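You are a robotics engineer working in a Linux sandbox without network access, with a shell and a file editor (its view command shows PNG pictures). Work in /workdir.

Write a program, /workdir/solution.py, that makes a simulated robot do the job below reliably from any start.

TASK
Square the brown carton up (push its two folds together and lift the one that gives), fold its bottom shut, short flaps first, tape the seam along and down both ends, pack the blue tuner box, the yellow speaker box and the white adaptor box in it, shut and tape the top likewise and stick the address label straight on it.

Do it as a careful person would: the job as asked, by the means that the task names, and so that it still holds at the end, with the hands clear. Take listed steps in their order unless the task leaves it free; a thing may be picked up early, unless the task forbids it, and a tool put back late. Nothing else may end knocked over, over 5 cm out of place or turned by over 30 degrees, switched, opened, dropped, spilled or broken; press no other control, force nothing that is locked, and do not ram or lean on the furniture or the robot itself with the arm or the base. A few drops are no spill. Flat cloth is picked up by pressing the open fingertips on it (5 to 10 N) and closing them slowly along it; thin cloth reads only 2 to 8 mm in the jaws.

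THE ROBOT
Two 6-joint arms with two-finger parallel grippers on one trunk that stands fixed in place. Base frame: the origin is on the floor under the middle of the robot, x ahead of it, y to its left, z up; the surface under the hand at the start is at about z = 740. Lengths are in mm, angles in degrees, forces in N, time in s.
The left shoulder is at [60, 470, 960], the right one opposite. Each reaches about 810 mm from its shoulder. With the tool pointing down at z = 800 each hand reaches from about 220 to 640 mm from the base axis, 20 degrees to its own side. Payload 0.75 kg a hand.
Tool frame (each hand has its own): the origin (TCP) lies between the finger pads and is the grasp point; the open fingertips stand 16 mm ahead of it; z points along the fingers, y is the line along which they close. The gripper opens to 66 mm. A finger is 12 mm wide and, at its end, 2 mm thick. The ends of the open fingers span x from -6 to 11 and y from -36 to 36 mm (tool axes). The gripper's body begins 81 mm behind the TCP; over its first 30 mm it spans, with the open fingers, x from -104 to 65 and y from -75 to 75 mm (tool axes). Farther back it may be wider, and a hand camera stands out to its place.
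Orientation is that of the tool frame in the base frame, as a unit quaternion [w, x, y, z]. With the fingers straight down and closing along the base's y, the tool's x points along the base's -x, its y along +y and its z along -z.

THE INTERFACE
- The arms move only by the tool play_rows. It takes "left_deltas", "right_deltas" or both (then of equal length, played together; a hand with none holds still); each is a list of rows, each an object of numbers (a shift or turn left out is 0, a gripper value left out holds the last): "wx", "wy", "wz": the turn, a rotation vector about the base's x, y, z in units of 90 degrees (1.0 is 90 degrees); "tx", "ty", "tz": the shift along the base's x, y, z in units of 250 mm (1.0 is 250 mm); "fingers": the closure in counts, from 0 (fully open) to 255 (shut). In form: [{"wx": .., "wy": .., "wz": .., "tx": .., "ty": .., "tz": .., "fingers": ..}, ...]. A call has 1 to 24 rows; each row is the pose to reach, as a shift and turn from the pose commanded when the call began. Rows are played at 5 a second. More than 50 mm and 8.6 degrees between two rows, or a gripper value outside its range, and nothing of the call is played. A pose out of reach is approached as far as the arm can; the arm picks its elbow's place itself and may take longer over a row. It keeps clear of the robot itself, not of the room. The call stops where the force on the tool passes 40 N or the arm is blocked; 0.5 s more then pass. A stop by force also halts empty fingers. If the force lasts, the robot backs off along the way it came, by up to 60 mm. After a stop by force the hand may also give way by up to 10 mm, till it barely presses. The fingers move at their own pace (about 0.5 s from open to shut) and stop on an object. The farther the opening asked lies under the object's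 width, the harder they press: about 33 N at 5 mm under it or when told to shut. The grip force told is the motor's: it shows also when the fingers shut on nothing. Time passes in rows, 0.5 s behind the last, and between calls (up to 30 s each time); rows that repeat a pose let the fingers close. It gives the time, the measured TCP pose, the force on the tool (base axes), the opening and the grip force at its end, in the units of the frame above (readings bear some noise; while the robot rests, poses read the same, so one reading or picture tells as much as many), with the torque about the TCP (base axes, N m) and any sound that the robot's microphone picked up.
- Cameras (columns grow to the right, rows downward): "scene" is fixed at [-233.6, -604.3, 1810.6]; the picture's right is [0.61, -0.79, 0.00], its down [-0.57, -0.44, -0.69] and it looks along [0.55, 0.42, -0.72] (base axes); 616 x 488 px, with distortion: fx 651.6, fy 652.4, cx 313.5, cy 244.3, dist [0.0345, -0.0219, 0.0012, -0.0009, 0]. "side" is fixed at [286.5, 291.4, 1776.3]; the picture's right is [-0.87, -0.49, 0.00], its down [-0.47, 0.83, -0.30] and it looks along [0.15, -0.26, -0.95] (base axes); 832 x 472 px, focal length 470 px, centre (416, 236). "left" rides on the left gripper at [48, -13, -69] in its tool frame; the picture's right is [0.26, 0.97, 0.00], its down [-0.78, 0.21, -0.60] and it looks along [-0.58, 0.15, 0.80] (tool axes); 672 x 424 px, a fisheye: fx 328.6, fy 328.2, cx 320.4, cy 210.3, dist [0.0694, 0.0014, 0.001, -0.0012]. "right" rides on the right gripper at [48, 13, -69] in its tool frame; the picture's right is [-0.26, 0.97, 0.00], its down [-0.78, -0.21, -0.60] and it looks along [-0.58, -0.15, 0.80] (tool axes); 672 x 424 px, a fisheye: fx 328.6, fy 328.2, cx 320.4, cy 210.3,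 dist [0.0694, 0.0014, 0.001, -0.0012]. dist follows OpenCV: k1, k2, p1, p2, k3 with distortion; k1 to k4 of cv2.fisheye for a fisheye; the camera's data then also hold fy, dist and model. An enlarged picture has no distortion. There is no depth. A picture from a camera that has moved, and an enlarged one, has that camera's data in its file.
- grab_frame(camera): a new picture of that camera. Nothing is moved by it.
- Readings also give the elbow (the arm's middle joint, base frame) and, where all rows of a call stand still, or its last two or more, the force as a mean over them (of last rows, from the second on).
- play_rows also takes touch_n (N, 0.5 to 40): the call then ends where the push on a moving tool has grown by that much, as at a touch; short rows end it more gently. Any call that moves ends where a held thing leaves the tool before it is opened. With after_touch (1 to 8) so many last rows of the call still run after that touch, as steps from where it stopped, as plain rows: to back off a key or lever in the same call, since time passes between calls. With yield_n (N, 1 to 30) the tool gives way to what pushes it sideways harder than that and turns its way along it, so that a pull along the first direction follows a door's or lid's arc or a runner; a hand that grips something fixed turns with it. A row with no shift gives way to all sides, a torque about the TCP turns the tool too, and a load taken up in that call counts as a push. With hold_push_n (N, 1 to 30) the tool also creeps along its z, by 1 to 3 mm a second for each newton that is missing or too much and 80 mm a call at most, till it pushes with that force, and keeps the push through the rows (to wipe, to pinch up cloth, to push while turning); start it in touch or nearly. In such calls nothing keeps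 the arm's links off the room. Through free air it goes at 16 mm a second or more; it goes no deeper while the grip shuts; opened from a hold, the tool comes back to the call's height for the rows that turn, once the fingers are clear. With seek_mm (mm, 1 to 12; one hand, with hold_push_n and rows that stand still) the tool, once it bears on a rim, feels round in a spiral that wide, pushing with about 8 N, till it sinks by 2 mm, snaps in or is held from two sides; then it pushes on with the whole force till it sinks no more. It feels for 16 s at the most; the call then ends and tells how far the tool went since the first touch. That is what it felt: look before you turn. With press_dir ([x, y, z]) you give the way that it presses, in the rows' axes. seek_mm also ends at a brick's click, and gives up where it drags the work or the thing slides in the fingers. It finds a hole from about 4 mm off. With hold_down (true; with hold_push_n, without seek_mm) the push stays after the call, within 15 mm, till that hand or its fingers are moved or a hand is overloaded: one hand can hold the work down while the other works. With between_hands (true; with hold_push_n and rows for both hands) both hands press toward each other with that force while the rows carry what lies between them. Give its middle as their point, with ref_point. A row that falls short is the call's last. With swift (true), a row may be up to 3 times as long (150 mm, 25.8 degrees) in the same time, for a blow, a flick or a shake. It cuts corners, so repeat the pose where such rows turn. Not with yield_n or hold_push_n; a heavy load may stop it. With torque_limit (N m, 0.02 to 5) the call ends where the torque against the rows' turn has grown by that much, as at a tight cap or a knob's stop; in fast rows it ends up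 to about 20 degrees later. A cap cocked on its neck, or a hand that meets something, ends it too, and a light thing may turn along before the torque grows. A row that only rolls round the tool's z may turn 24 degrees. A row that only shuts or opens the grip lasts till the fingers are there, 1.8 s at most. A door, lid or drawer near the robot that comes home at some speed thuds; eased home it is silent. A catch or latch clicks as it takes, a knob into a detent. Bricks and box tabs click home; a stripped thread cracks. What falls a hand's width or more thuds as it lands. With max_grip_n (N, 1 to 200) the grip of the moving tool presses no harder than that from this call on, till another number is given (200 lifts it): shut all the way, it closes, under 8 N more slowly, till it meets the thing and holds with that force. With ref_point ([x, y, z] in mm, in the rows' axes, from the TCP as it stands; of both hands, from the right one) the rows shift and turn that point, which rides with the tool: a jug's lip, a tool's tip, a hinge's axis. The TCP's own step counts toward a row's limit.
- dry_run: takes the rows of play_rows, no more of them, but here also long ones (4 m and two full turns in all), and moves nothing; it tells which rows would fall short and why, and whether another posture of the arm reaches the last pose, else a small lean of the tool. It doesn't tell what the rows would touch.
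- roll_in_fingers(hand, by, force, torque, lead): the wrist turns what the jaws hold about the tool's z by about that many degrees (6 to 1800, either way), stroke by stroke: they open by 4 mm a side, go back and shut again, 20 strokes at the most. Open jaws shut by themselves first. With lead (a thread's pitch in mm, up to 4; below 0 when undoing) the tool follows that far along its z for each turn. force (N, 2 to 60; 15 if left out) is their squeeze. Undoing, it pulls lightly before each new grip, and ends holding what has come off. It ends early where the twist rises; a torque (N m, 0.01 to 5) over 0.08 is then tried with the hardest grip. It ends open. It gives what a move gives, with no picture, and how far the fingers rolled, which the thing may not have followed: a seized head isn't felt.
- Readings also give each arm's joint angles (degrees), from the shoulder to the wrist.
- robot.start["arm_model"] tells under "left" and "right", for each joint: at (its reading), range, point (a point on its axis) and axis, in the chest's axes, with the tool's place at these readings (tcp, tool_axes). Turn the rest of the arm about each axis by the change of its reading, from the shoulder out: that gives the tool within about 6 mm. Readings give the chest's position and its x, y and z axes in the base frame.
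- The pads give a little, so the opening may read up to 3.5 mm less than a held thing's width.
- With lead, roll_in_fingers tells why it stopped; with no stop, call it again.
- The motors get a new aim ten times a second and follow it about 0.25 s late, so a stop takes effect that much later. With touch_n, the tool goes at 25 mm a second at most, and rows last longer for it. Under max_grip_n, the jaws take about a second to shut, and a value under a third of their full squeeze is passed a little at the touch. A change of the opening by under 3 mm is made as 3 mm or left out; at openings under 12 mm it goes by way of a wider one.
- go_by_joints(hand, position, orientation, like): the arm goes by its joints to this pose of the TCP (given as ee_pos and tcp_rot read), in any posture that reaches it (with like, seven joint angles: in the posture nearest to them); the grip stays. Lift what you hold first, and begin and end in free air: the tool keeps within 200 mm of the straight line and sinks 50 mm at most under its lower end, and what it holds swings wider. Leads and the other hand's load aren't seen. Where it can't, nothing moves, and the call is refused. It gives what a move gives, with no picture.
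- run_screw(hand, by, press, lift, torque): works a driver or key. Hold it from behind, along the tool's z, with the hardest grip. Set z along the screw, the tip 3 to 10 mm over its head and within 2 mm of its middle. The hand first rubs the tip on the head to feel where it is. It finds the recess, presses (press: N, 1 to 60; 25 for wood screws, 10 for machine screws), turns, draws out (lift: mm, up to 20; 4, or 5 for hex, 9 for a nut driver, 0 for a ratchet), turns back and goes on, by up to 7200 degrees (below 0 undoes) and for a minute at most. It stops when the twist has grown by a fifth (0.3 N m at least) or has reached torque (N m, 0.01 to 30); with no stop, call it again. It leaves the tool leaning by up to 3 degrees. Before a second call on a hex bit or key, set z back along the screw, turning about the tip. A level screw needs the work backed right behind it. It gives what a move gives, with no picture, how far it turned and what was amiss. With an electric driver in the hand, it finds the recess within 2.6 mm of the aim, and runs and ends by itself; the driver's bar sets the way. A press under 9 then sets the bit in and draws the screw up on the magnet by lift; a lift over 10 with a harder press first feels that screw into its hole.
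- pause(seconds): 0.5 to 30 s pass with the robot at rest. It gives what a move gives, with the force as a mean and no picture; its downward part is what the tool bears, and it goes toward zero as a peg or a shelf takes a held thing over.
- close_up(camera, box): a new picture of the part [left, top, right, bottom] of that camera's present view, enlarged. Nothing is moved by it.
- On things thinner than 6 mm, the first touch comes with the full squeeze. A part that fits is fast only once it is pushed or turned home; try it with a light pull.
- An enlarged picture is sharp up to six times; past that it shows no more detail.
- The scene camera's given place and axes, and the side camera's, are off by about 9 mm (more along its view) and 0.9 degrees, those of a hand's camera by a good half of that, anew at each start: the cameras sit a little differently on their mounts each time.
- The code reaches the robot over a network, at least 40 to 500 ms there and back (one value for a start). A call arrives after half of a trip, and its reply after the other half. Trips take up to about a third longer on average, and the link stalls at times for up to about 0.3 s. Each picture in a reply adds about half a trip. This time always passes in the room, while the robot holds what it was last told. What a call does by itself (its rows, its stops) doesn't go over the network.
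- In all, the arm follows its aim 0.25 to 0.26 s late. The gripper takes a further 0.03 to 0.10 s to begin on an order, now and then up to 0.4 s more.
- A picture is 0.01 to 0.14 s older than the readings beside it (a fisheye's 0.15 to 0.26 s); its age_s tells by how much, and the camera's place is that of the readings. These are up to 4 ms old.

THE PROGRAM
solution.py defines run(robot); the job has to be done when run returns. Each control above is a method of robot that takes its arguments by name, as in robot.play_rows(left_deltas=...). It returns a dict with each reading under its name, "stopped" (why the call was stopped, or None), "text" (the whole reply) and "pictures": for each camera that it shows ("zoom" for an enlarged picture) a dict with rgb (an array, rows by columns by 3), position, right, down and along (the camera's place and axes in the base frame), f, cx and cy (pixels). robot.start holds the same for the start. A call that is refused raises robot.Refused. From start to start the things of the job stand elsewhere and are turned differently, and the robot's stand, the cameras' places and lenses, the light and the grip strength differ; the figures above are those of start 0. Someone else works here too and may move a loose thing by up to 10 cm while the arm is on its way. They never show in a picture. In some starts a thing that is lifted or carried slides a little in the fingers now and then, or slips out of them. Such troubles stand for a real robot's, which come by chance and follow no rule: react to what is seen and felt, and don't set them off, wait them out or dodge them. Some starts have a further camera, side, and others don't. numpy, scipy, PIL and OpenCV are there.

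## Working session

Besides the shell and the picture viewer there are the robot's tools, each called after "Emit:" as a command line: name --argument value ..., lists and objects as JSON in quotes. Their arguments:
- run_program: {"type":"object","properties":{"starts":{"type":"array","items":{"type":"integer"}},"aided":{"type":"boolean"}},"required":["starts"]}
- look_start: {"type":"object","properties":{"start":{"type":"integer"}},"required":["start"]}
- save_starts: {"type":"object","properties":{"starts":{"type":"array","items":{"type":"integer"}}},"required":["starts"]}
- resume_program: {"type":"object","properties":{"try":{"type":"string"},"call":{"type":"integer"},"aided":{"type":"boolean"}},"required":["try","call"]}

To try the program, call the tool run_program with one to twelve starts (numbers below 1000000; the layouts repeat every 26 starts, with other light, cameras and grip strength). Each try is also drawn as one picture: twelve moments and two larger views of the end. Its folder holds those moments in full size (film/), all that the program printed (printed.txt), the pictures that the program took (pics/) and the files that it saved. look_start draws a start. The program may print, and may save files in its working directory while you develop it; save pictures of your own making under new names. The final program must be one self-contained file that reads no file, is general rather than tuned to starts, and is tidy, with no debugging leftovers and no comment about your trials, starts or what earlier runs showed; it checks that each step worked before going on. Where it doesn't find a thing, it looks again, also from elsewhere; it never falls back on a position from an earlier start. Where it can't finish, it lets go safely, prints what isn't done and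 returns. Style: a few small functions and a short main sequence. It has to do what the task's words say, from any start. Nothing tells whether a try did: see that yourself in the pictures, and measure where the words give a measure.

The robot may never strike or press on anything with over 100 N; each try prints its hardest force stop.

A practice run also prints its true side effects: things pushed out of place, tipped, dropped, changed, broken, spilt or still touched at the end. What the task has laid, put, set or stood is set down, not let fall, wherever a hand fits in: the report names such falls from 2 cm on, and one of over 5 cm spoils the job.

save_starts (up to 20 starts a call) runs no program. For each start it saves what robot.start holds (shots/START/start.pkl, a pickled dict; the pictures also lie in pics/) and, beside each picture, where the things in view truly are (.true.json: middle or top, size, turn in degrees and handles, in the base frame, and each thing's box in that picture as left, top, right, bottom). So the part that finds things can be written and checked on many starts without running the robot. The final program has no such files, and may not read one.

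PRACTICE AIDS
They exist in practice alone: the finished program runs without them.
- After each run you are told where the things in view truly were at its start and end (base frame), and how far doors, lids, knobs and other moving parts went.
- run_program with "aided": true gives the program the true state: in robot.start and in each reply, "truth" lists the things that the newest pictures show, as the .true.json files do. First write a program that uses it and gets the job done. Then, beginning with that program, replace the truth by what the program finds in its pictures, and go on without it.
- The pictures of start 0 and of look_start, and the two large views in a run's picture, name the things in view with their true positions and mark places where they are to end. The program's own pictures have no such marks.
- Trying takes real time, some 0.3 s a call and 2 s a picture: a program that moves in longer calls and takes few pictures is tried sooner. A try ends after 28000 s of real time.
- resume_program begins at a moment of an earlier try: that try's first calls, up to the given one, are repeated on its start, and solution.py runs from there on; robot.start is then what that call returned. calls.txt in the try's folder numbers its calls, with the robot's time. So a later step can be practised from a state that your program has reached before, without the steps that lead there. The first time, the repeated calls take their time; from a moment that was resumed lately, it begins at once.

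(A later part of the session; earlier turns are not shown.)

```bash
cd /workdir; ls dev; cat dev/e28.py
```

```text
arm.py
bot.py
cal1.py
core.py
dbg.py
design.py
e1.py
e10.py
e11.py
e12.py
e13.py
e14.py
e15.py
e16.py
e17.py
e18.py
e19.py
e2.py
e20.py
e21.py
e22.py
e23.py
e24.py
e25.py
e26.py
e27.py
e28.py
e3.py
e4.py
e5.py
e6.py
e7.py
e8.py
e9.py
fake.py
fit1.py
fit2.py
kin.py
mk.sh
mont.py
pnp.py
pnp0.pkl
pnp1.pkl
pnp7.pkl
see.py
sh.sh
show.sh
steps.py
t1.py
v1.py
def run(robot):
    b = Bot(robot); C = restore(b, '/workdir/runs/042_start7/laid.pkl')['C']; cams(); G = stood([410, 20])
    def L(C, p, d=0, xp=0): return C @ tool([xp, 124 + d + 6 * abs(sind(p)), 0], [sind(p), -cosd(p), 0], y=[0, 0, 1])
    def R(C, d=0):
        g = C[:3, 1]; k = np.clip(-g[0] / 0.73, 0, 1); p = 36 + 9 * k
        return tool(put(C, [0, -124 - d - 4, 0]), rz(-25 * k) @ g * cosd(p) - Z * sind(p), x=-g)
    def R2(C, p, d=0, xp=0): return C @ tool([xp, -124 - d - 6 * abs(sind(p)), 0], [sind(p), cosd(p), 0], y=[0, 0, -1])
    go = C[:3, 1]; Cs = [blend(C, G, t) for t in (.25, .5, .75, 1)]
    b.move(left=posture('left', [up(L(C, 62, 40), 90), L(C, 62, 30), L(G, 50)], b.q['left']), right=posture('right', [up(R(C, 40), 90), R(C, 30), R(G)], b.q['right']), lf=0, rf=255, free=1)
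    b.move(left=L(C, 62, 20), right=R(C, 20), mm=20, free=1); b.move(left=L(C, 62), right=R(C), mm=6, lp=-6 * go, rp=6 * go)
    b.move(left=[L(c, 62) for c in Cs], right=[R(c) for c in Cs], mm=12, deg=4, lp=-6 * Y, rp=6 * Y)
    b.move(left=L(G, 50, 25), right=R(G, 25), mm=8, lp=0 * Y, rp=0 * Y); c, _ = watch(b); C = c if FAKE_OK else G
    keep(b, 'round', C=C); go = C[:3, 1]
    for p in (30, 15, 0):
        b.move(left=L(C, p, 20), right=R2(C, p, 20), rf=0, mm=12, free=1)
        b.move(left=L(C, p), right=R2(C, p), mm=4, lp=-14 * go, rp=14 * go)
        b.move(left=up(L(C, p), 25), right=up(R2(C, p), 25), mm=5); watch(b)
        b.move(left=L(C, p), right=R2(C, p), mm=5)
        b.move(left=L(C, p, 20), right=R2(C, p, 20), mm=5, lp=0 * Y, rp=0 * Y)
    b.shot('left'); b.shot('right')
```

Emit:
resume_program --try "042_start7" --call 248 --aided true

```text
start 7: the program ran to its end; ended at 549 s after 26 calls; force stops 0; side effects: none; picture: runs/043_start7/film.png
truly, at the start (base frame, mm): brown carton middle [391.0, 70.0, 742.0], turned -90.0 degrees; blue tuner box middle [547.0, 318.0, 768.0], turned -86.0 degrees; brown carton inside top [346.0, 70.0, 829.0], turned -90.0 degrees; yellow speaker box middle [452.0, 317.0, 766.0], turned -89.0 degrees; white adaptor box middle [352.0, 316.0, 772.0], turned -92.0 degrees; address label middle [513.0, -354.0, 823.0], turned -95.0 degrees; brown carton back wall middle [391.0, -100.0, 752.0], turned to 178.0 degrees (shut 90.0, open 0.0); brown carton back bottom flap middle [298.0, -100.0, 752.0], turned to 0.1 degrees (shut 90.0, open 0.0); brown carton right wall middle [392.0, -135.0, 745.0], turned to 2.0 degrees (shut 90.0, open 0.0); brown carton right bottom flap middle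 [302.0, -136.0, 745.0], turned to -0.1 degrees (shut 90.0, open 0.0); brown carton back top flap middle [485.0, -99.0, 752.0], turned to 0.1 degrees (shut 90.0, open 0.0); order board middle [442.0, 317.0, 744.0], turned -89.0 degrees; brown carton right top flap middle [482.0, -135.0, 745.0], turned to -0.1 degrees (shut 90.0, open 0.0); brown carton front bottom flap middle [297.0, 69.0, 742.0], turned to -0.0 degrees (shut 90.0, open 0.0); brown carton left wall middle [390.0, 105.0, 749.0], turned to 2.0 degrees (shut 90.0, open 0.0); brown carton left bottom flap middle [300.0, 105.0, 749.0], turned to 0.1 degrees (shut 90.0, open 0.0)
truly, at the end (base frame, mm): brown carton middle [344.0, 19.0, 876.0], turned -84.0 degrees; blue tuner box middle [547.0, 318.0, 768.0], turned -86.0 degrees; brown carton inside top [430.0, 28.0, 921.0], turned -84.0 degrees; yellow speaker box middle [452.0, 317.0, 766.0], turned -89.0 degrees; white adaptor box middle [352.0, 316.0, 772.0], turned -92.0 degrees; address label middle [513.0, -354.0, 823.0], turned -95.0 degrees; brown carton left wall middle [419.0, 146.0, 876.0], turned to 88.1 degrees (shut 90.0, open 0.0); brown carton right wall middle [442.0, -96.0, 876.0], turned to 88.1 degrees (shut 90.0, open 0.0); brown carton left bottom flap middle [421.0, 103.0, 919.0], turned to 95.3 degrees (shut 90.0, open 0.0); brown carton right bottom flap middle [439.0, -54.0, 916.0], turned to 99.5 degrees (shut 90.0, open 0.0); brown carton right top flap middle [442.0, -97.0, 787.0], turned to -1.3 degrees (shut 90.0, open 0.0); brown carton left top flap middle [419.0, 147.0, 787.0], turned to -0.9 degrees (shut 90.0, open 0.0); brown carton front bottom flap middle [386.0, 23.0, 927.0], turned to 90.3 degrees (shut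 90.0, open 0.0); brown carton back bottom flap middle [474.0, 26.0, 927.0], turned to 90.5 degrees (shut 90.0, open 0.0); brown carton back wall middle [517.0, 30.0, 876.0], turned to 91.9 degrees (shut 90.0, open 0.0); order board middle [442.0, 317.0, 744.0], turned -89.0 degrees
truly, parts that move: brown carton back wall turns from 90 (shut) to 0 (open) degrees: 178 at the start, 91.9 to 178 on the way, 91.9 at the end; brown carton back bottom flap turns from 90 (shut) to 0 (open) degrees: 0.1 at the start, 0.1 to 90.5 on the way, 90.5 at the end; brown carton right wall turns from 90 (shut) to 0 (open) degrees: 2 at the start, 2 to 88.1 on the way, 88.1 at the end; brown carton right bottom flap turns from 90 (shut) to 0 (open) degrees: -0.1 at the start, -0.1 to 99.6 on the way, 99.5 at the end; brown carton back top flap turns from 90 (shut) to 0 (open) degrees: 0.1 at the start, 0.1 to 0.1 on the way, 0.1 at the end; brown carton right top flap turns from 90 (shut) to 0 (open) degrees: -0.1 at the start, -1.3 to -0.1 on the way, -1.3 at the end; brown carton front bottom flap turns from 90 (shut) to 0 (open) degrees: -0 at the start, -0 to 90.4 on the way, 90.3 at the end; brown carton left wall turns from 90 (shut) to 0 (open) degrees: 2 at the start, 2 to 88.1 on the way, 88.1 at the end
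```

```bash
cd /workdir/dev; cat sh.sh; S=0.5 ./sh.sh 8 60; cat core.py arm.py bot.py
```

```text
#!/bin/bash
# short log + montage of the last N pictures of the last run
cd /workdir; r=$(ls -t runs | head -1); echo $r
sed 's/ q \[[^]]*\]//; s/  */ /g; s/\[ /[/g; s/\. / /g; s/\.\]/]/g' runs/$r/log.txt | grep -v "${3:-NOTHING}" | cut -c1-${4:-130} | tail -${2:-60}; tail -4 runs/$r/printed.txt
[ "${1:-8}" -gt 0 ] && python3 dev/mont.py ${r} $(ls runs/$r/pics | grep png | tail -${1:-8} | sed 's/.png//') -c 4 -s ${S:-0.55}
043_start7
 #249 t=506 l [280 121 986] err [0.1 3.2 4.2] [-0.3 -0.2 0.4] F [1 0 6] gap 65.7 t6 0.02 
 #249 t=506 r [539 -125 979] err [-1.5 0.5 1 ] [-0 0.1 -0.3] F [-15 -5 -2] gap 0.0 t6 -0.00 
 #250 t=508 l [293 102 891] err [-2 -2.2 -0 ] [-0.1 0.1 -0.1] F [1 -3 5] gap 65.7 t6 0.02 
 #250 t=508 r [528 -112 892] err [2.1 0 3.1] [0.3 -0.1 -0 ] F [4 1 3] gap 0.0 t6 -0.01 
 #251 t=510 l [310 92 891] err [0.5 0.6 -0.1] [-0 0.1 -0.1] F [-8 12 0] gap 65.7 t6 -0.03 
 #251 t=510 r [504 -90 884] err [-7 8.3 -4.1] [0.1 0.4 1 ] F [21 7 -3] gap 0.0 t6 0.02 
 #252 t=514 l [406 153 892] err [-4 -4.6 -0.3] [0.1 -0.2 -0.4] F [-9 7 1] gap 65.7 t6 0.01 
 #252 t=514 r [405 -117 883] err [-5.3 4.8 -3.9] [0.2 0.4 0.7] F [9 4 -5] gap 0.0 t6 -0.10 
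 #253 t=516 l [410 184 886] err [-0.2 -0.2 -4 ] [0.7 -0.3 -0.2] F [10 -5 -4] gap 65.7 t6 -0.02 
 #253 t=516 r [409 -146 882] err [-1.3 0.4 -5.1] [-0 0.4 -0.1] F [9 5 -5] gap 0.0 t6 0.07 
 TRUE mid [423 21 876] x [0 0 -100] y [-4 100 0] wall 88.1 b:90 95 90 100 t:- -1 - -1 res 0.6
KEEP round call 254
 #255 t=518 l [417 185 885] err [1.2 0.5 -0.4] [0.6 -0.6 -0.3] F [2 -2 3] gap 65.7 t6 0.03 
 #255 t=518 r [428 -139 882] err [-1.9 -0.8 -2.7] [0.2 0.2 -0.1] F [-9 -4 3] gap 65.9 t6 -0.02 
 #256 t=520 l [413 162 884] err [-3.3 -2.7 -1 ] [-0.2 0.8 0.1] F [-10 16 4] gap 65.7 t6 0.11 
 #256 t=520 r [426 -113 885] err [-3.1 5.6 -0.1] [-0.1 0.4 0.5] F [-7 -16 2] gap 65.9 t6 0.16 
 #257 t=522 l [413 161 905] err [-3.8 -3.5 -4.9] [0.1 0.7 0 ] F [-0 11 -7] gap 65.7 t6 0.20 
 #257 t=522 r [426 -113 906] err [-3.2 5.4 -3.8] [-0.4 0.7 0.5] F [-1 -11 -6] gap 65.9 t6 0.23 
 TRUE mid [424 25 876] x [-0 -0 -100] y [-9 100 -0] wall 88.1 b:90 95 90 100 t:1 -1 - -1 res 0.5
 #259 t=525 l [414 161 884] err [-3.2 -3.5 -0.5] [-0.2 0.7 -0.1] F [2 12 4] gap 65.7 t6 0.27 
 #259 t=525 r [428 -113 885] err [-1 5.3 0.6] [-0 0.4 0.6] F [4 -13 4] gap 65.9 t6 0.16 
 #260 t=527 l [415 185 880] err [-1 -0.4 -4.6] [-0.1 0.5 -0.1] F [10 -4 -5] gap 65.7 t6 -0.03 
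 #260 t=527 r [431 -136 881] err [1.2 2.3 -3.6] [0 0.3 0.2] F [10 5 -5] gap 65.9 t6 0.09 
 #261 t=528 l [415 185 880] err [-0.9 0.3 -1.2] [-0 0.3 -0.1] F [-1 -1 4] gap 65.7 t6 -0.01 
 #261 t=528 r [431 -136 881] err [0.8 2.7 -0.1] [-0.5 -0.2 0.2] F [3 2 3] gap 65.9 t6 0.01 
 #262 t=531 l [414 162 883] err [-2.7 -3.4 2.1] [-0.3 0.2 -0.1] F [-8 15 6] gap 65.5 t6 0.07 
 #262 t=531 r [424 -115 883] err [-4.7 3 2.3] [0.7 0.4 0.4] F [-8 -16 5] gap 65.8 t6 0.02 
 #263 t=533 l [415 162 901] err [-1.8 -3.6 -4.4] [-0.2 0.6 -0 ] F [7 10 -8] gap 65.7 t6 0.14 
 #263 t=533 r [425 -115 901] err [-3.8 3 -5 ] [0 0.7 0.5] F [8 -10 -7] gap 65.9 t6 0.14 
 TRUE mid [429 24 894] x [-0 0 -100] y [-9 100 0] wall 88.1 b:90 95 90 100 t:0 -1 - -1 res 0.5
 #265 t=536 l [416 162 883] err [-0.6 -3 2.1] [-0.1 0.2 0.1] F [-10 18 7] gap 65.5 t6 0.12 
 #265 t=536 r [426 -115 882] err [-3.2 3.5 1.6] [0.4 0.3 0.5] F [-9 -19 6] gap 65.8 t6 0.09 
 #266 t=538 l [417 184 880] err [0.7 -1.3 -1.2] [-0.3 0.3 0.2] F [7 -3 -7] gap 65.7 t6 0.07 
 #266 t=538 r [430 -139 878] err [0.3 -0.9 -2.6] [0.4 0.3 0.3] F [9 4 -6] gap 65.9 t6 0.04 
 #267 t=539 l [415 184 877] err [-0.8 -0.6 0.3] [0.2 -0 0.2] F [-7 1 6] gap 65.7 t6 0.02 
 #267 t=539 r [429 -138 876] err [-0.4 -1 -0.2] [0.3 0.2 0.3] F [-8 -2 5] gap 65.9 t6 -0.00 
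 #268 t=541 l [416 163 876] err [-0.5 -0.8 -0.1] [-0.5 0 -0.1] F [-8 18 8] gap 65.5 t6 -0.13 
 #268 t=541 r [427 -115 878] err [-2.5 2.8 1.4] [0.3 -0.2 0.3] F [-8 -19 8] gap 65.8 t6 0.10 
 #269 t=543 l [416 163 898] err [-0.4 -1.5 -3.5] [-0.5 0.3 -0.1] F [8 11 -10] gap 65.7 t6 -0.01 
 #269 t=543 r [427 -114 898] err [-2.3 3.1 -3.7] [0.1 0.4 0.4] F [10 -10 -10] gap 65.9 t6 0.03 
 TRUE mid [433 25 897] x [-1 0 -100] y [-9 100 0] wall 88.1 b:90 95 90 100 t:-1 -1 - -1 res 0.6
 #271 t=546 l [417 163 877] err [-0.2 -1.4 0.7] [-0.3 0.1 0.1] F [-8 17 7] gap 65.7 t6 0.02 
 #271 t=546 r [426 -115 877] err [-2.9 2.7 1 ] [0.3 -0 0.3] F [-7 -17 5] gap 65.9 t6 0.10 
 #272 t=548 l [417 184 876] err [1.4 -0.4 -0.7] [-0.3 0.1 -0.4] F [7 -2 -7] gap 65.7 t6 0.01 
 #272 t=548 r [429 -138 875] err [-0.5 -0.5 -1.6] [-0 -0.1 0.1] F [8 3 -9] gap 65.9 t6 0.03 
/workdir/runs/043_start7 7 (1344, 488)
import numpy as np
import cv2
from scipy.spatial.transform import Rotation as Rot

np.set_printoptions(precision=1, suppress=True, linewidth=200)
X, Y, Z = np.eye(3)

def unit(v):
    v = np.asarray(v, float)
    return v / np.linalg.norm(v)

def turn(axis, deg):
    return Rot.from_rotvec(unit(axis) * np.radians(deg)).as_matrix()

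def pose(p, R=np.eye(3)):
    T = np.eye(4); T[:3, :3] = R; T[:3, 3] = p
    return T

def aim(z, y=None, x=None):
    z = unit(z)
    if y is None:
        y = np.cross(z, x)
    y = unit(np.asarray(y, float) - z * np.dot(y, z))
    return np.column_stack([np.cross(y, z), y, z])

def rotvec(R):
    return np.degrees(Rot.from_matrix(R).as_rotvec())

def blend(A, B, s):
    w = Rot.from_matrix(B[:3, :3] @ A[:3, :3].T).as_rotvec()
    return pose(A[:3, 3] + s * (B[:3, 3] - A[:3, 3]), Rot.from_rotvec(w * s).as_matrix() @ A[:3, :3])

def gap(A, B):
    return np.linalg.norm(A[:3, 3] - B[:3, 3]), np.linalg.norm(rotvec(B[:3, :3] @ A[:3, :3].T))

def quat(R):
    x, y, z, w = Rot.from_matrix(R).as_quat()
    return [float(w), float(x), float(y), float(z)]

CAM = {'left': (np.array([48., -13, -69]), unit([-0.58, 0.15, 0.80])), 'right': (np.array([48., 13, -69]), unit([-0.58, -0.15, 0.80]))}

def project(pic, P):
    """Base-frame points -> pixels."""
    P = np.atleast_2d(P) - pic['position']
    c = P @ np.column_stack([pic['right'], pic['down'], pic['along']])
    d = pic.get('dist')
    if pic.get('model') == 'fisheye':
        r = np.hypot(c[:, 0], c[:, 1]); t = np.arctan2(r, c[:, 2]); t2 = np.minimum(t, 1.5) ** 2
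        uv = c[:, :2] * (t * (1 + t2 * (d[0] + t2 * (d[1] + t2 * (d[2] + t2 * d[3])))) / np.maximum(r, 1e-9))[:, None]
    else:
        uv = c[:, :2] / np.maximum(c[:, 2:], 1e-3)
        if d is not None:
            x, y = uv.T; r2 = np.minimum(x * x + y * y, 1.0); k = 1 + r2 * (d[0] + r2 * (d[1] + r2 * d[4]))
            uv = np.column_stack([x * k + 2 * d[2] * x * y + d[3] * (r2 + 2 * x * x), y * k + d[2] * (r2 + 2 * y * y) + 2 * d[3] * x * y])
    return uv * [pic['f'], pic.get('fy', pic['f'])] + [pic['cx'], pic['cy']]

def around(pic, p, mm):
    u, v = project(pic, p)[0]; r = mm * pic['f'] / np.linalg.norm(np.array(p) - pic['position'])
    h, w = pic['rgb'].shape[:2]
    return [max(0, u - r), max(0, v - r), min(w, u + r), min(h, v + r)]

def sample(img, uv):
    uv = np.asarray(uv, np.float32); flat = uv.reshape(-1, 2); n = len(flat)
    flat = np.pad(flat, ((0, -n % 1000), (0, 0))).reshape(-1, 1000, 2)
    out = cv2.remap(img, flat[..., 0], flat[..., 1], cv2.INTER_LINEAR)
    return out.reshape(-1, *img.shape[2:])[:n].reshape(*uv.shape[:-1], *img.shape[2:])

def put(T, P):
    return np.asarray(P, float) @ T[:3, :3].T + T[:3, 3]

def flat_view(pic, T, us, vs):
    """The picture as it lies on the x-y plane of frame T."""
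    U, V = np.meshgrid(us, vs, indexing='ij')
    P = put(T, np.stack([U, V, 0 * U], -1).reshape(-1, 3))
    return sample(pic['rgb'], project(pic, P)).reshape(*U.shape, 3)
from core import *

SIDE = {'left': 1, 'right': -1}
LIMITS = np.array([[-175, 175], [-104, 70], [2, 178], [-175, 175], [-105, 126], [-175, 175]], float)
FLANGE = np.array([[0., 0, 1], [0, 1, 0], [-1, 0, 0]])

def rx(a): c, s = np.cos(np.radians(a)), np.sin(np.radians(a)); return np.array([[1, 0, 0], [0, c, -s], [0, s, c]])
def ry(a): c, s = np.cos(np.radians(a)), np.sin(np.radians(a)); return np.array([[c, 0, s], [0, 1, 0], [-s, 0, c]])
def rz(a): c, s = np.cos(np.radians(a)), np.sin(np.radians(a)); return np.array([[c, -s, 0], [s, c, 0], [0, 0, 1]])

def links(h, q):
    """Shoulder, elbow, wrist, forearm axes and tool pose at these six joint angles."""
    m = -SIDE[h]
    shoulder = np.array([60., 470 * SIDE[h], 960])
    R = rz(m * q[0]) @ ry(q[1]); elbow = shoulder + R @ [59.6, 0, 300]
    F = R @ ry(q[2] - 90); wrist = elbow + F @ [300., 0, 0]
    R = F @ rx(m * q[3]) @ ry(q[4]) @ rx(m * q[5])
    return shoulder, elbow, wrist, F, pose(wrist + R @ [199.8, 0, 0], R @ FLANGE)

def fk(h, q):
    return links(h, q)[-1]

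def ik(h, T, near):
    """The joint angles for a tool pose that lie nearest to `near`; None if it is out of reach."""
    m = -SIDE[h]
    w = T[:3, 3] - 199.8 * T[:3, 2] - [60., 470 * SIDE[h], 960]
    a, r, d = np.hypot(59.6, 300), np.hypot(w[0], w[1]), np.linalg.norm(w)
    if d > a + 299.9 or d < 20: return None
    lean = np.degrees(np.arctan2(59.6, 300))
    q0 = np.degrees(np.arctan2(w[1], w[0]))
    q1 = np.degrees(np.arctan2(r, w[2]) - np.arccos((a * a + d * d - 300 ** 2) / (2 * a * d))) - lean
    q2 = np.degrees(np.arccos((d * d - a * a - 300 ** 2) / (600 * a))) + lean
    W = (rz(q0) @ ry(q1 + q2 - 90)).T @ T[:3, :3] @ FLANGE.T
    best = None
    for s in (1, -1):
        q = np.array([m * q0, q1, q2, m * np.degrees(np.arctan2(s * W[1, 0], -s * W[2, 0])),
                      s * np.degrees(np.arccos(np.clip(W[0, 0], -1, 1))), m * np.degrees(np.arctan2(s * W[0, 1], s * W[0, 2]))])
        q[[3, 5]] += 360 * np.round((np.asarray(near)[[3, 5]] - q[[3, 5]]) / 360)
        if best is None or np.abs(q - near).sum() < np.abs(best - near).sum(): best = q
    return best

def six(r, h):
    return np.delete(np.array(r[h + '_joint angles'], float), 2)

def jacobian(h, q):
    """Tool shift (mm) and turn (degrees) per degree of each joint."""
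    T = fk(h, q); cols = []
    for d in np.eye(6) * 0.01:
        U = fk(h, q + d)
        cols.append(np.r_[U[:3, 3] - T[:3, 3], rotvec(U[:3, :3] @ T[:3, :3].T)] / 0.01)
    return np.array(cols).T

def torques(r, h):
    J = jacobian(h, six(r, h))
    return J[:3].T @ r[h + '_force'] * (0.18 / np.pi) + J[3:].T @ r[h + '_ft_torque']

def inside(q):
    return q is not None and (q > LIMITS[:, 0]).all() and (q < LIMITS[:, 1]).all()

def follow(h, q, poses, step=12):
    """Joint angles along straight lines through these poses; None if a limit is met."""
    out = []
    for T in poses:
        A = fk(h, q); d, a = gap(A, T); n = int(max(d / 40, a / step)) + 1
        for i in range(n):
            q = ik(h, blend(A, T, (i + 1) / n), q)
            if not inside(q): return None
            out.append(q)
    return out

def posture(h, poses, near):
    """The posture at the first pose from which all the others can be followed, nearest to `near`."""
    best = None
    for seed in ([0, 0, 0, 0, 60, 0], [0, 0, 0, 0, -60, 0], [0, 0, 0, 90, 60, 0], [0, 0, 0, -90, 60, 0], [0, 0, 0, 90, -60, 0], [0, 0, 0, -90, -60, 0]):
        q = ik(h, poses[0], np.array(seed, float))
        if q is None: return None
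        q[[3, 5]] = (q[[3, 5]] + 180) % 360 - 180
        if inside(q) and follow(h, q, poses[1:]) is not None and (best is None or np.abs(q - near).sum() < np.abs(best - near).sum()): best = q
    return best
from see import *

STICK = np.array([0.12, 0.85, 0.35, 0.12, 0.13, 0.13])
STIFF = np.array([135, 320, 330, 140, 300, 20])

def sag(h, q):
    """How far the arm's own weight turns each joint off its command."""
    shoulder, elbow, wrist, F, T = links(h, q)
    out = rz(-SIDE[h] * q[0])[:, 0]; hand = T[:3, 3] - wrist
    bend = F @ rx(-SIDE[h] * q[3])[:, 1]
    down = np.cross(hand, -Z)
    return np.array([0, (2.0 * (elbow - shoulder) + 1.0 * (wrist - shoulder) + 1.0 * (T[:3, 3] - shoulder)) @ out,
                     (1.6 * (wrist - elbow) + 0.4 * (T[:3, 3] - elbow)) @ out,
                     -SIDE[h] * 2.3 * down @ F[:, 0], 0.85 * down @ bend, 0]) / 1000

def moment(h, q, load=0.0):
    """What the shoulder bears, in N m."""
    shoulder, elbow, wrist, F, T = links(h, q)
    P = np.array([shoulder + 0.75 * (elbow - shoulder), elbow + F[:, 0] * 187, put(T, [0, 0, -75]), T[:3, 3]])
    return 9.81e-3 * np.array([0.79, 0.73, 0.955, load]) @ ((P - shoulder) @ rz(-SIDE[h] * q[0])[:, 0])

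class Bot:
    def __init__(self, robot):
        self.robot, self.last = robot, robot.start
        self.q = {h: six(self.last, h) for h in SIDE}
        self.bias = {h: np.zeros(16) for h in SIDE}
        self.mount = {h: np.linalg.inv(fk(h, self.q[h])) @ cam_pose(robot.start['pictures'][h]) for h in SIDE if h in robot.start['pictures']}
        self.drag, self.load = {h: np.zeros(6) for h in SIDE}, {h: 0.0 for h in SIDE}
        self.push, self.tip = {h: np.zeros(3) for h in SIDE}, {h: 17 * Z for h in SIDE}
        self.cmd = {h: self.command(h, self.q[h], self.drag[h], self.push[h]) for h in SIDE}; self.rec = []
        self.log = open('log.txt', 'w'); self.calls = 0; self.truth = {t['name']: t for t in robot.start.get('truth', [])}

    def say(self, *a):
        print(*a, file=self.log, flush=True)

    def command(self, h, q, drag, push):
        stick = STICK * [1, max(moment(h, q, self.load[h]) / 7, 0.6), 1, 1, 1, 1]
        J = jacobian(h, q); lever = fk(h, q)[:3, :3] @ self.tip[h]
        torque = (np.degrees(J[:3].T @ push) + J[3:].T @ np.cross(lever, push)) / 1000
        return fk(h, q - self.error(h, q) - sag(h, q) + stick * drag + np.degrees(torque / STIFF))

    def error(self, h, q, bias=None):
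        """True joint angles less the read ones."""
        x = self.bias[h] if bias is None else bias
        return x[:6] + np.r_[0, x[12:16] * sag(h, q)[1:5], 0]

    def joints(self, h):
        q = six(self.last, h)
        return q + self.error(h, q)

    def look(self, h):
        """A picture from this hand, with the camera's true place and a mask of what the robot doesn't hide."""
        view = placed(self.shot(h), self.at(h) @ self.mount[h] @ nudge(self.bias[h][6:12]))
        other = 'left' if h == 'right' else 'right'; rough = not self.bias[h].any()
        hidden = paint(view, np.concatenate([fingers(self.at(h), self.last[h + '_finger_gap'], 6 if rough else 2),
                                             arm_blocks(other, self.joints(other), self.last[other + '_finger_gap'], 25 if rough else 5)]))
        hidden[[0, 1, -2, -1]] = hidden[:, [0, 1, -2, -1]] = 1
        smooth = cv2.GaussianBlur(view['rgb'].astype(np.float32), (0, 0), 0.7)
        return dict(view, smooth=smooth, chroma=chroma(smooth), clear=(1 - hidden).astype(np.float32), hand=h, read=six(self.last, h))

    def at(self, h):
        return fk(h, self.joints(h))

    def want(self, h):
        return fk(h, self.q[h])

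    def report(self, hands):
        r = self.last
        for h in hands:
            A, W = self.at(h), self.want(h); self.rec.append((h, six(r, h), ik(h, self.cmd[h], six(r, h)), torques(r, h))); pickle.dump(self.rec, open('rec.pkl', 'wb'))
            self.say('  #%d t=%.0f' % (self.calls, r['time']), h[0], A[:3, 3].round(), 'err', A[:3, 3] - W[:3, 3], rotvec(A[:3, :3] @ W[:3, :3].T), 'F', np.round(r[h + '_force']), 'gap', r[h + '_finger_gap'], 'q', self.joints(h).round(), (r['stopped'] or '')[:90], 't6 %.2f' % torques(r, h)[5], [l[:200] for l in r['text'].split('\n') if l and not l.startswith(('left_', 'right_', 'time', 'chest', 'played', 'stops so', 'left joints', 'right joints'))] or '')

    def play(self, paths, fingers={}, free=False, push={}, **kw):
        """paths: hand -> joint angles, row by row."""
        n = len(next(iter(paths.values())))
        ramp = {h: np.linspace(self.push[h], self.push[h] if push.get(h) is None else push[h], n + 1)[1:] for h in paths}
        for i in range(0, n, 24):
            args, plan = {}, {}
            for h, path in paths.items():
                q, drag, C, rows, plan[h] = self.q[h], self.drag[h], self.cmd[h], [], []
                prev = C
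                for nxt, self.push[h] in zip(path[i:i + 24], ramp[h][i:]):
                    drag = np.clip(drag + (nxt - q) / 0.15, -1, 1); q = nxt
                    T = self.command(h, q, drag, self.push[h])
                    d, a = gap(prev, T)
                    prev = T = blend(prev, T, min(1, 49.5 / max(d, 1), 8.5 / max(a, 1)))
                    row = dict(zip(('tx', 'ty', 'tz', 'wx', 'wy', 'wz'), map(float, np.r_[(T[:3, 3] - C[:3, 3]) / 250, rotvec(T[:3, :3] @ C[:3, :3].T) / 90])))
                    if fingers.get(h) is not None: row['fingers'] = int(fingers[h])
                    rows.append(row); plan[h].append((q, drag, T))
                args[h + '_deltas'] = rows
            self.last = self.robot.play_rows(**args, **kw); self.calls += 1
            for h in paths:
                self.q[h], self.drag[h], self.cmd[h] = plan[h][-1]
            self.report(paths)
            if self.last['stopped']:
                for h in paths:
                    self.q[h] = self.joints(h); self.cmd[h] = fk(h, six(self.last, h)); self.push[h] = np.zeros(3)
                return False
        if free:
            for h in paths:
                A, W, C = fk(h, six(self.last, h)), fk(h, self.q[h] - self.error(h, self.q[h])), self.cmd[h]
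                self.cmd[h] = pose(C[:3, 3] + free * (A[:3, 3] - W[:3, 3]), turn(rotvec(A[:3, :3] @ W[:3, :3].T) + 1e-9, free * gap(A, W)[1]) @ C[:3, :3])
        return True

    def move(self, left=None, right=None, mm=36, deg=6.5, lf=None, rf=None, lp=None, rp=None, **kw):
        """Each goal is a pose (straight line) or six joint angles (line in joint space), or a list of such."""
        goals = {h: (g if isinstance(g, list) else [g]) for h, g in (('left', left), ('right', right)) if g is not None}
        paths = {h: [self.q[h]] for h in goals}
        for k in range(max(map(len, goals.values()))):
            nxt = {h: g[min(k, len(g) - 1)] for h, g in goals.items()}
            def leg(h, n):
                q, g = paths[h][-1], nxt[h]
                if g.ndim == 1: return [q + (g - q) * (i + 1) / n for i in range(n)]
                A, out = fk(h, q), []
                for i in range(n):
                    q = ik(h, blend(A, g, (i + 1) / n), q)
                    if q is None or (q < LIMITS[:, 0]).any() or (q > LIMITS[:, 1]).any(): raise ValueError('%s out of reach %s %s' % (h, g[:3, 3], q))
                    out.append(q)
                return out
            n = 1
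            for h in goals:
                Ts = [fk(h, q) for q in [paths[h][-1]] + leg(h, 8)]
                n = max(n, *(int(np.ceil(8 * max(d / mm, a / deg))) for d, a in map(gap, Ts, Ts[1:])))
            for h in goals: paths[h] += leg(h, n)
        return self.play({h: p[1:] for h, p in paths.items()}, {'left': lf, 'right': rf}, push={'left': lp, 'right': rp}, **kw)

    def shot(self, cam, box=None):
        r = self.robot.grab_frame(camera=cam) if box is None else self.robot.close_up(camera=cam, box=[int(b) for b in box])
        self.calls += 1
        self.truth = {t['name']: t for t in r.get('truth', [])}
        return next(iter(r['pictures'].values()))
```

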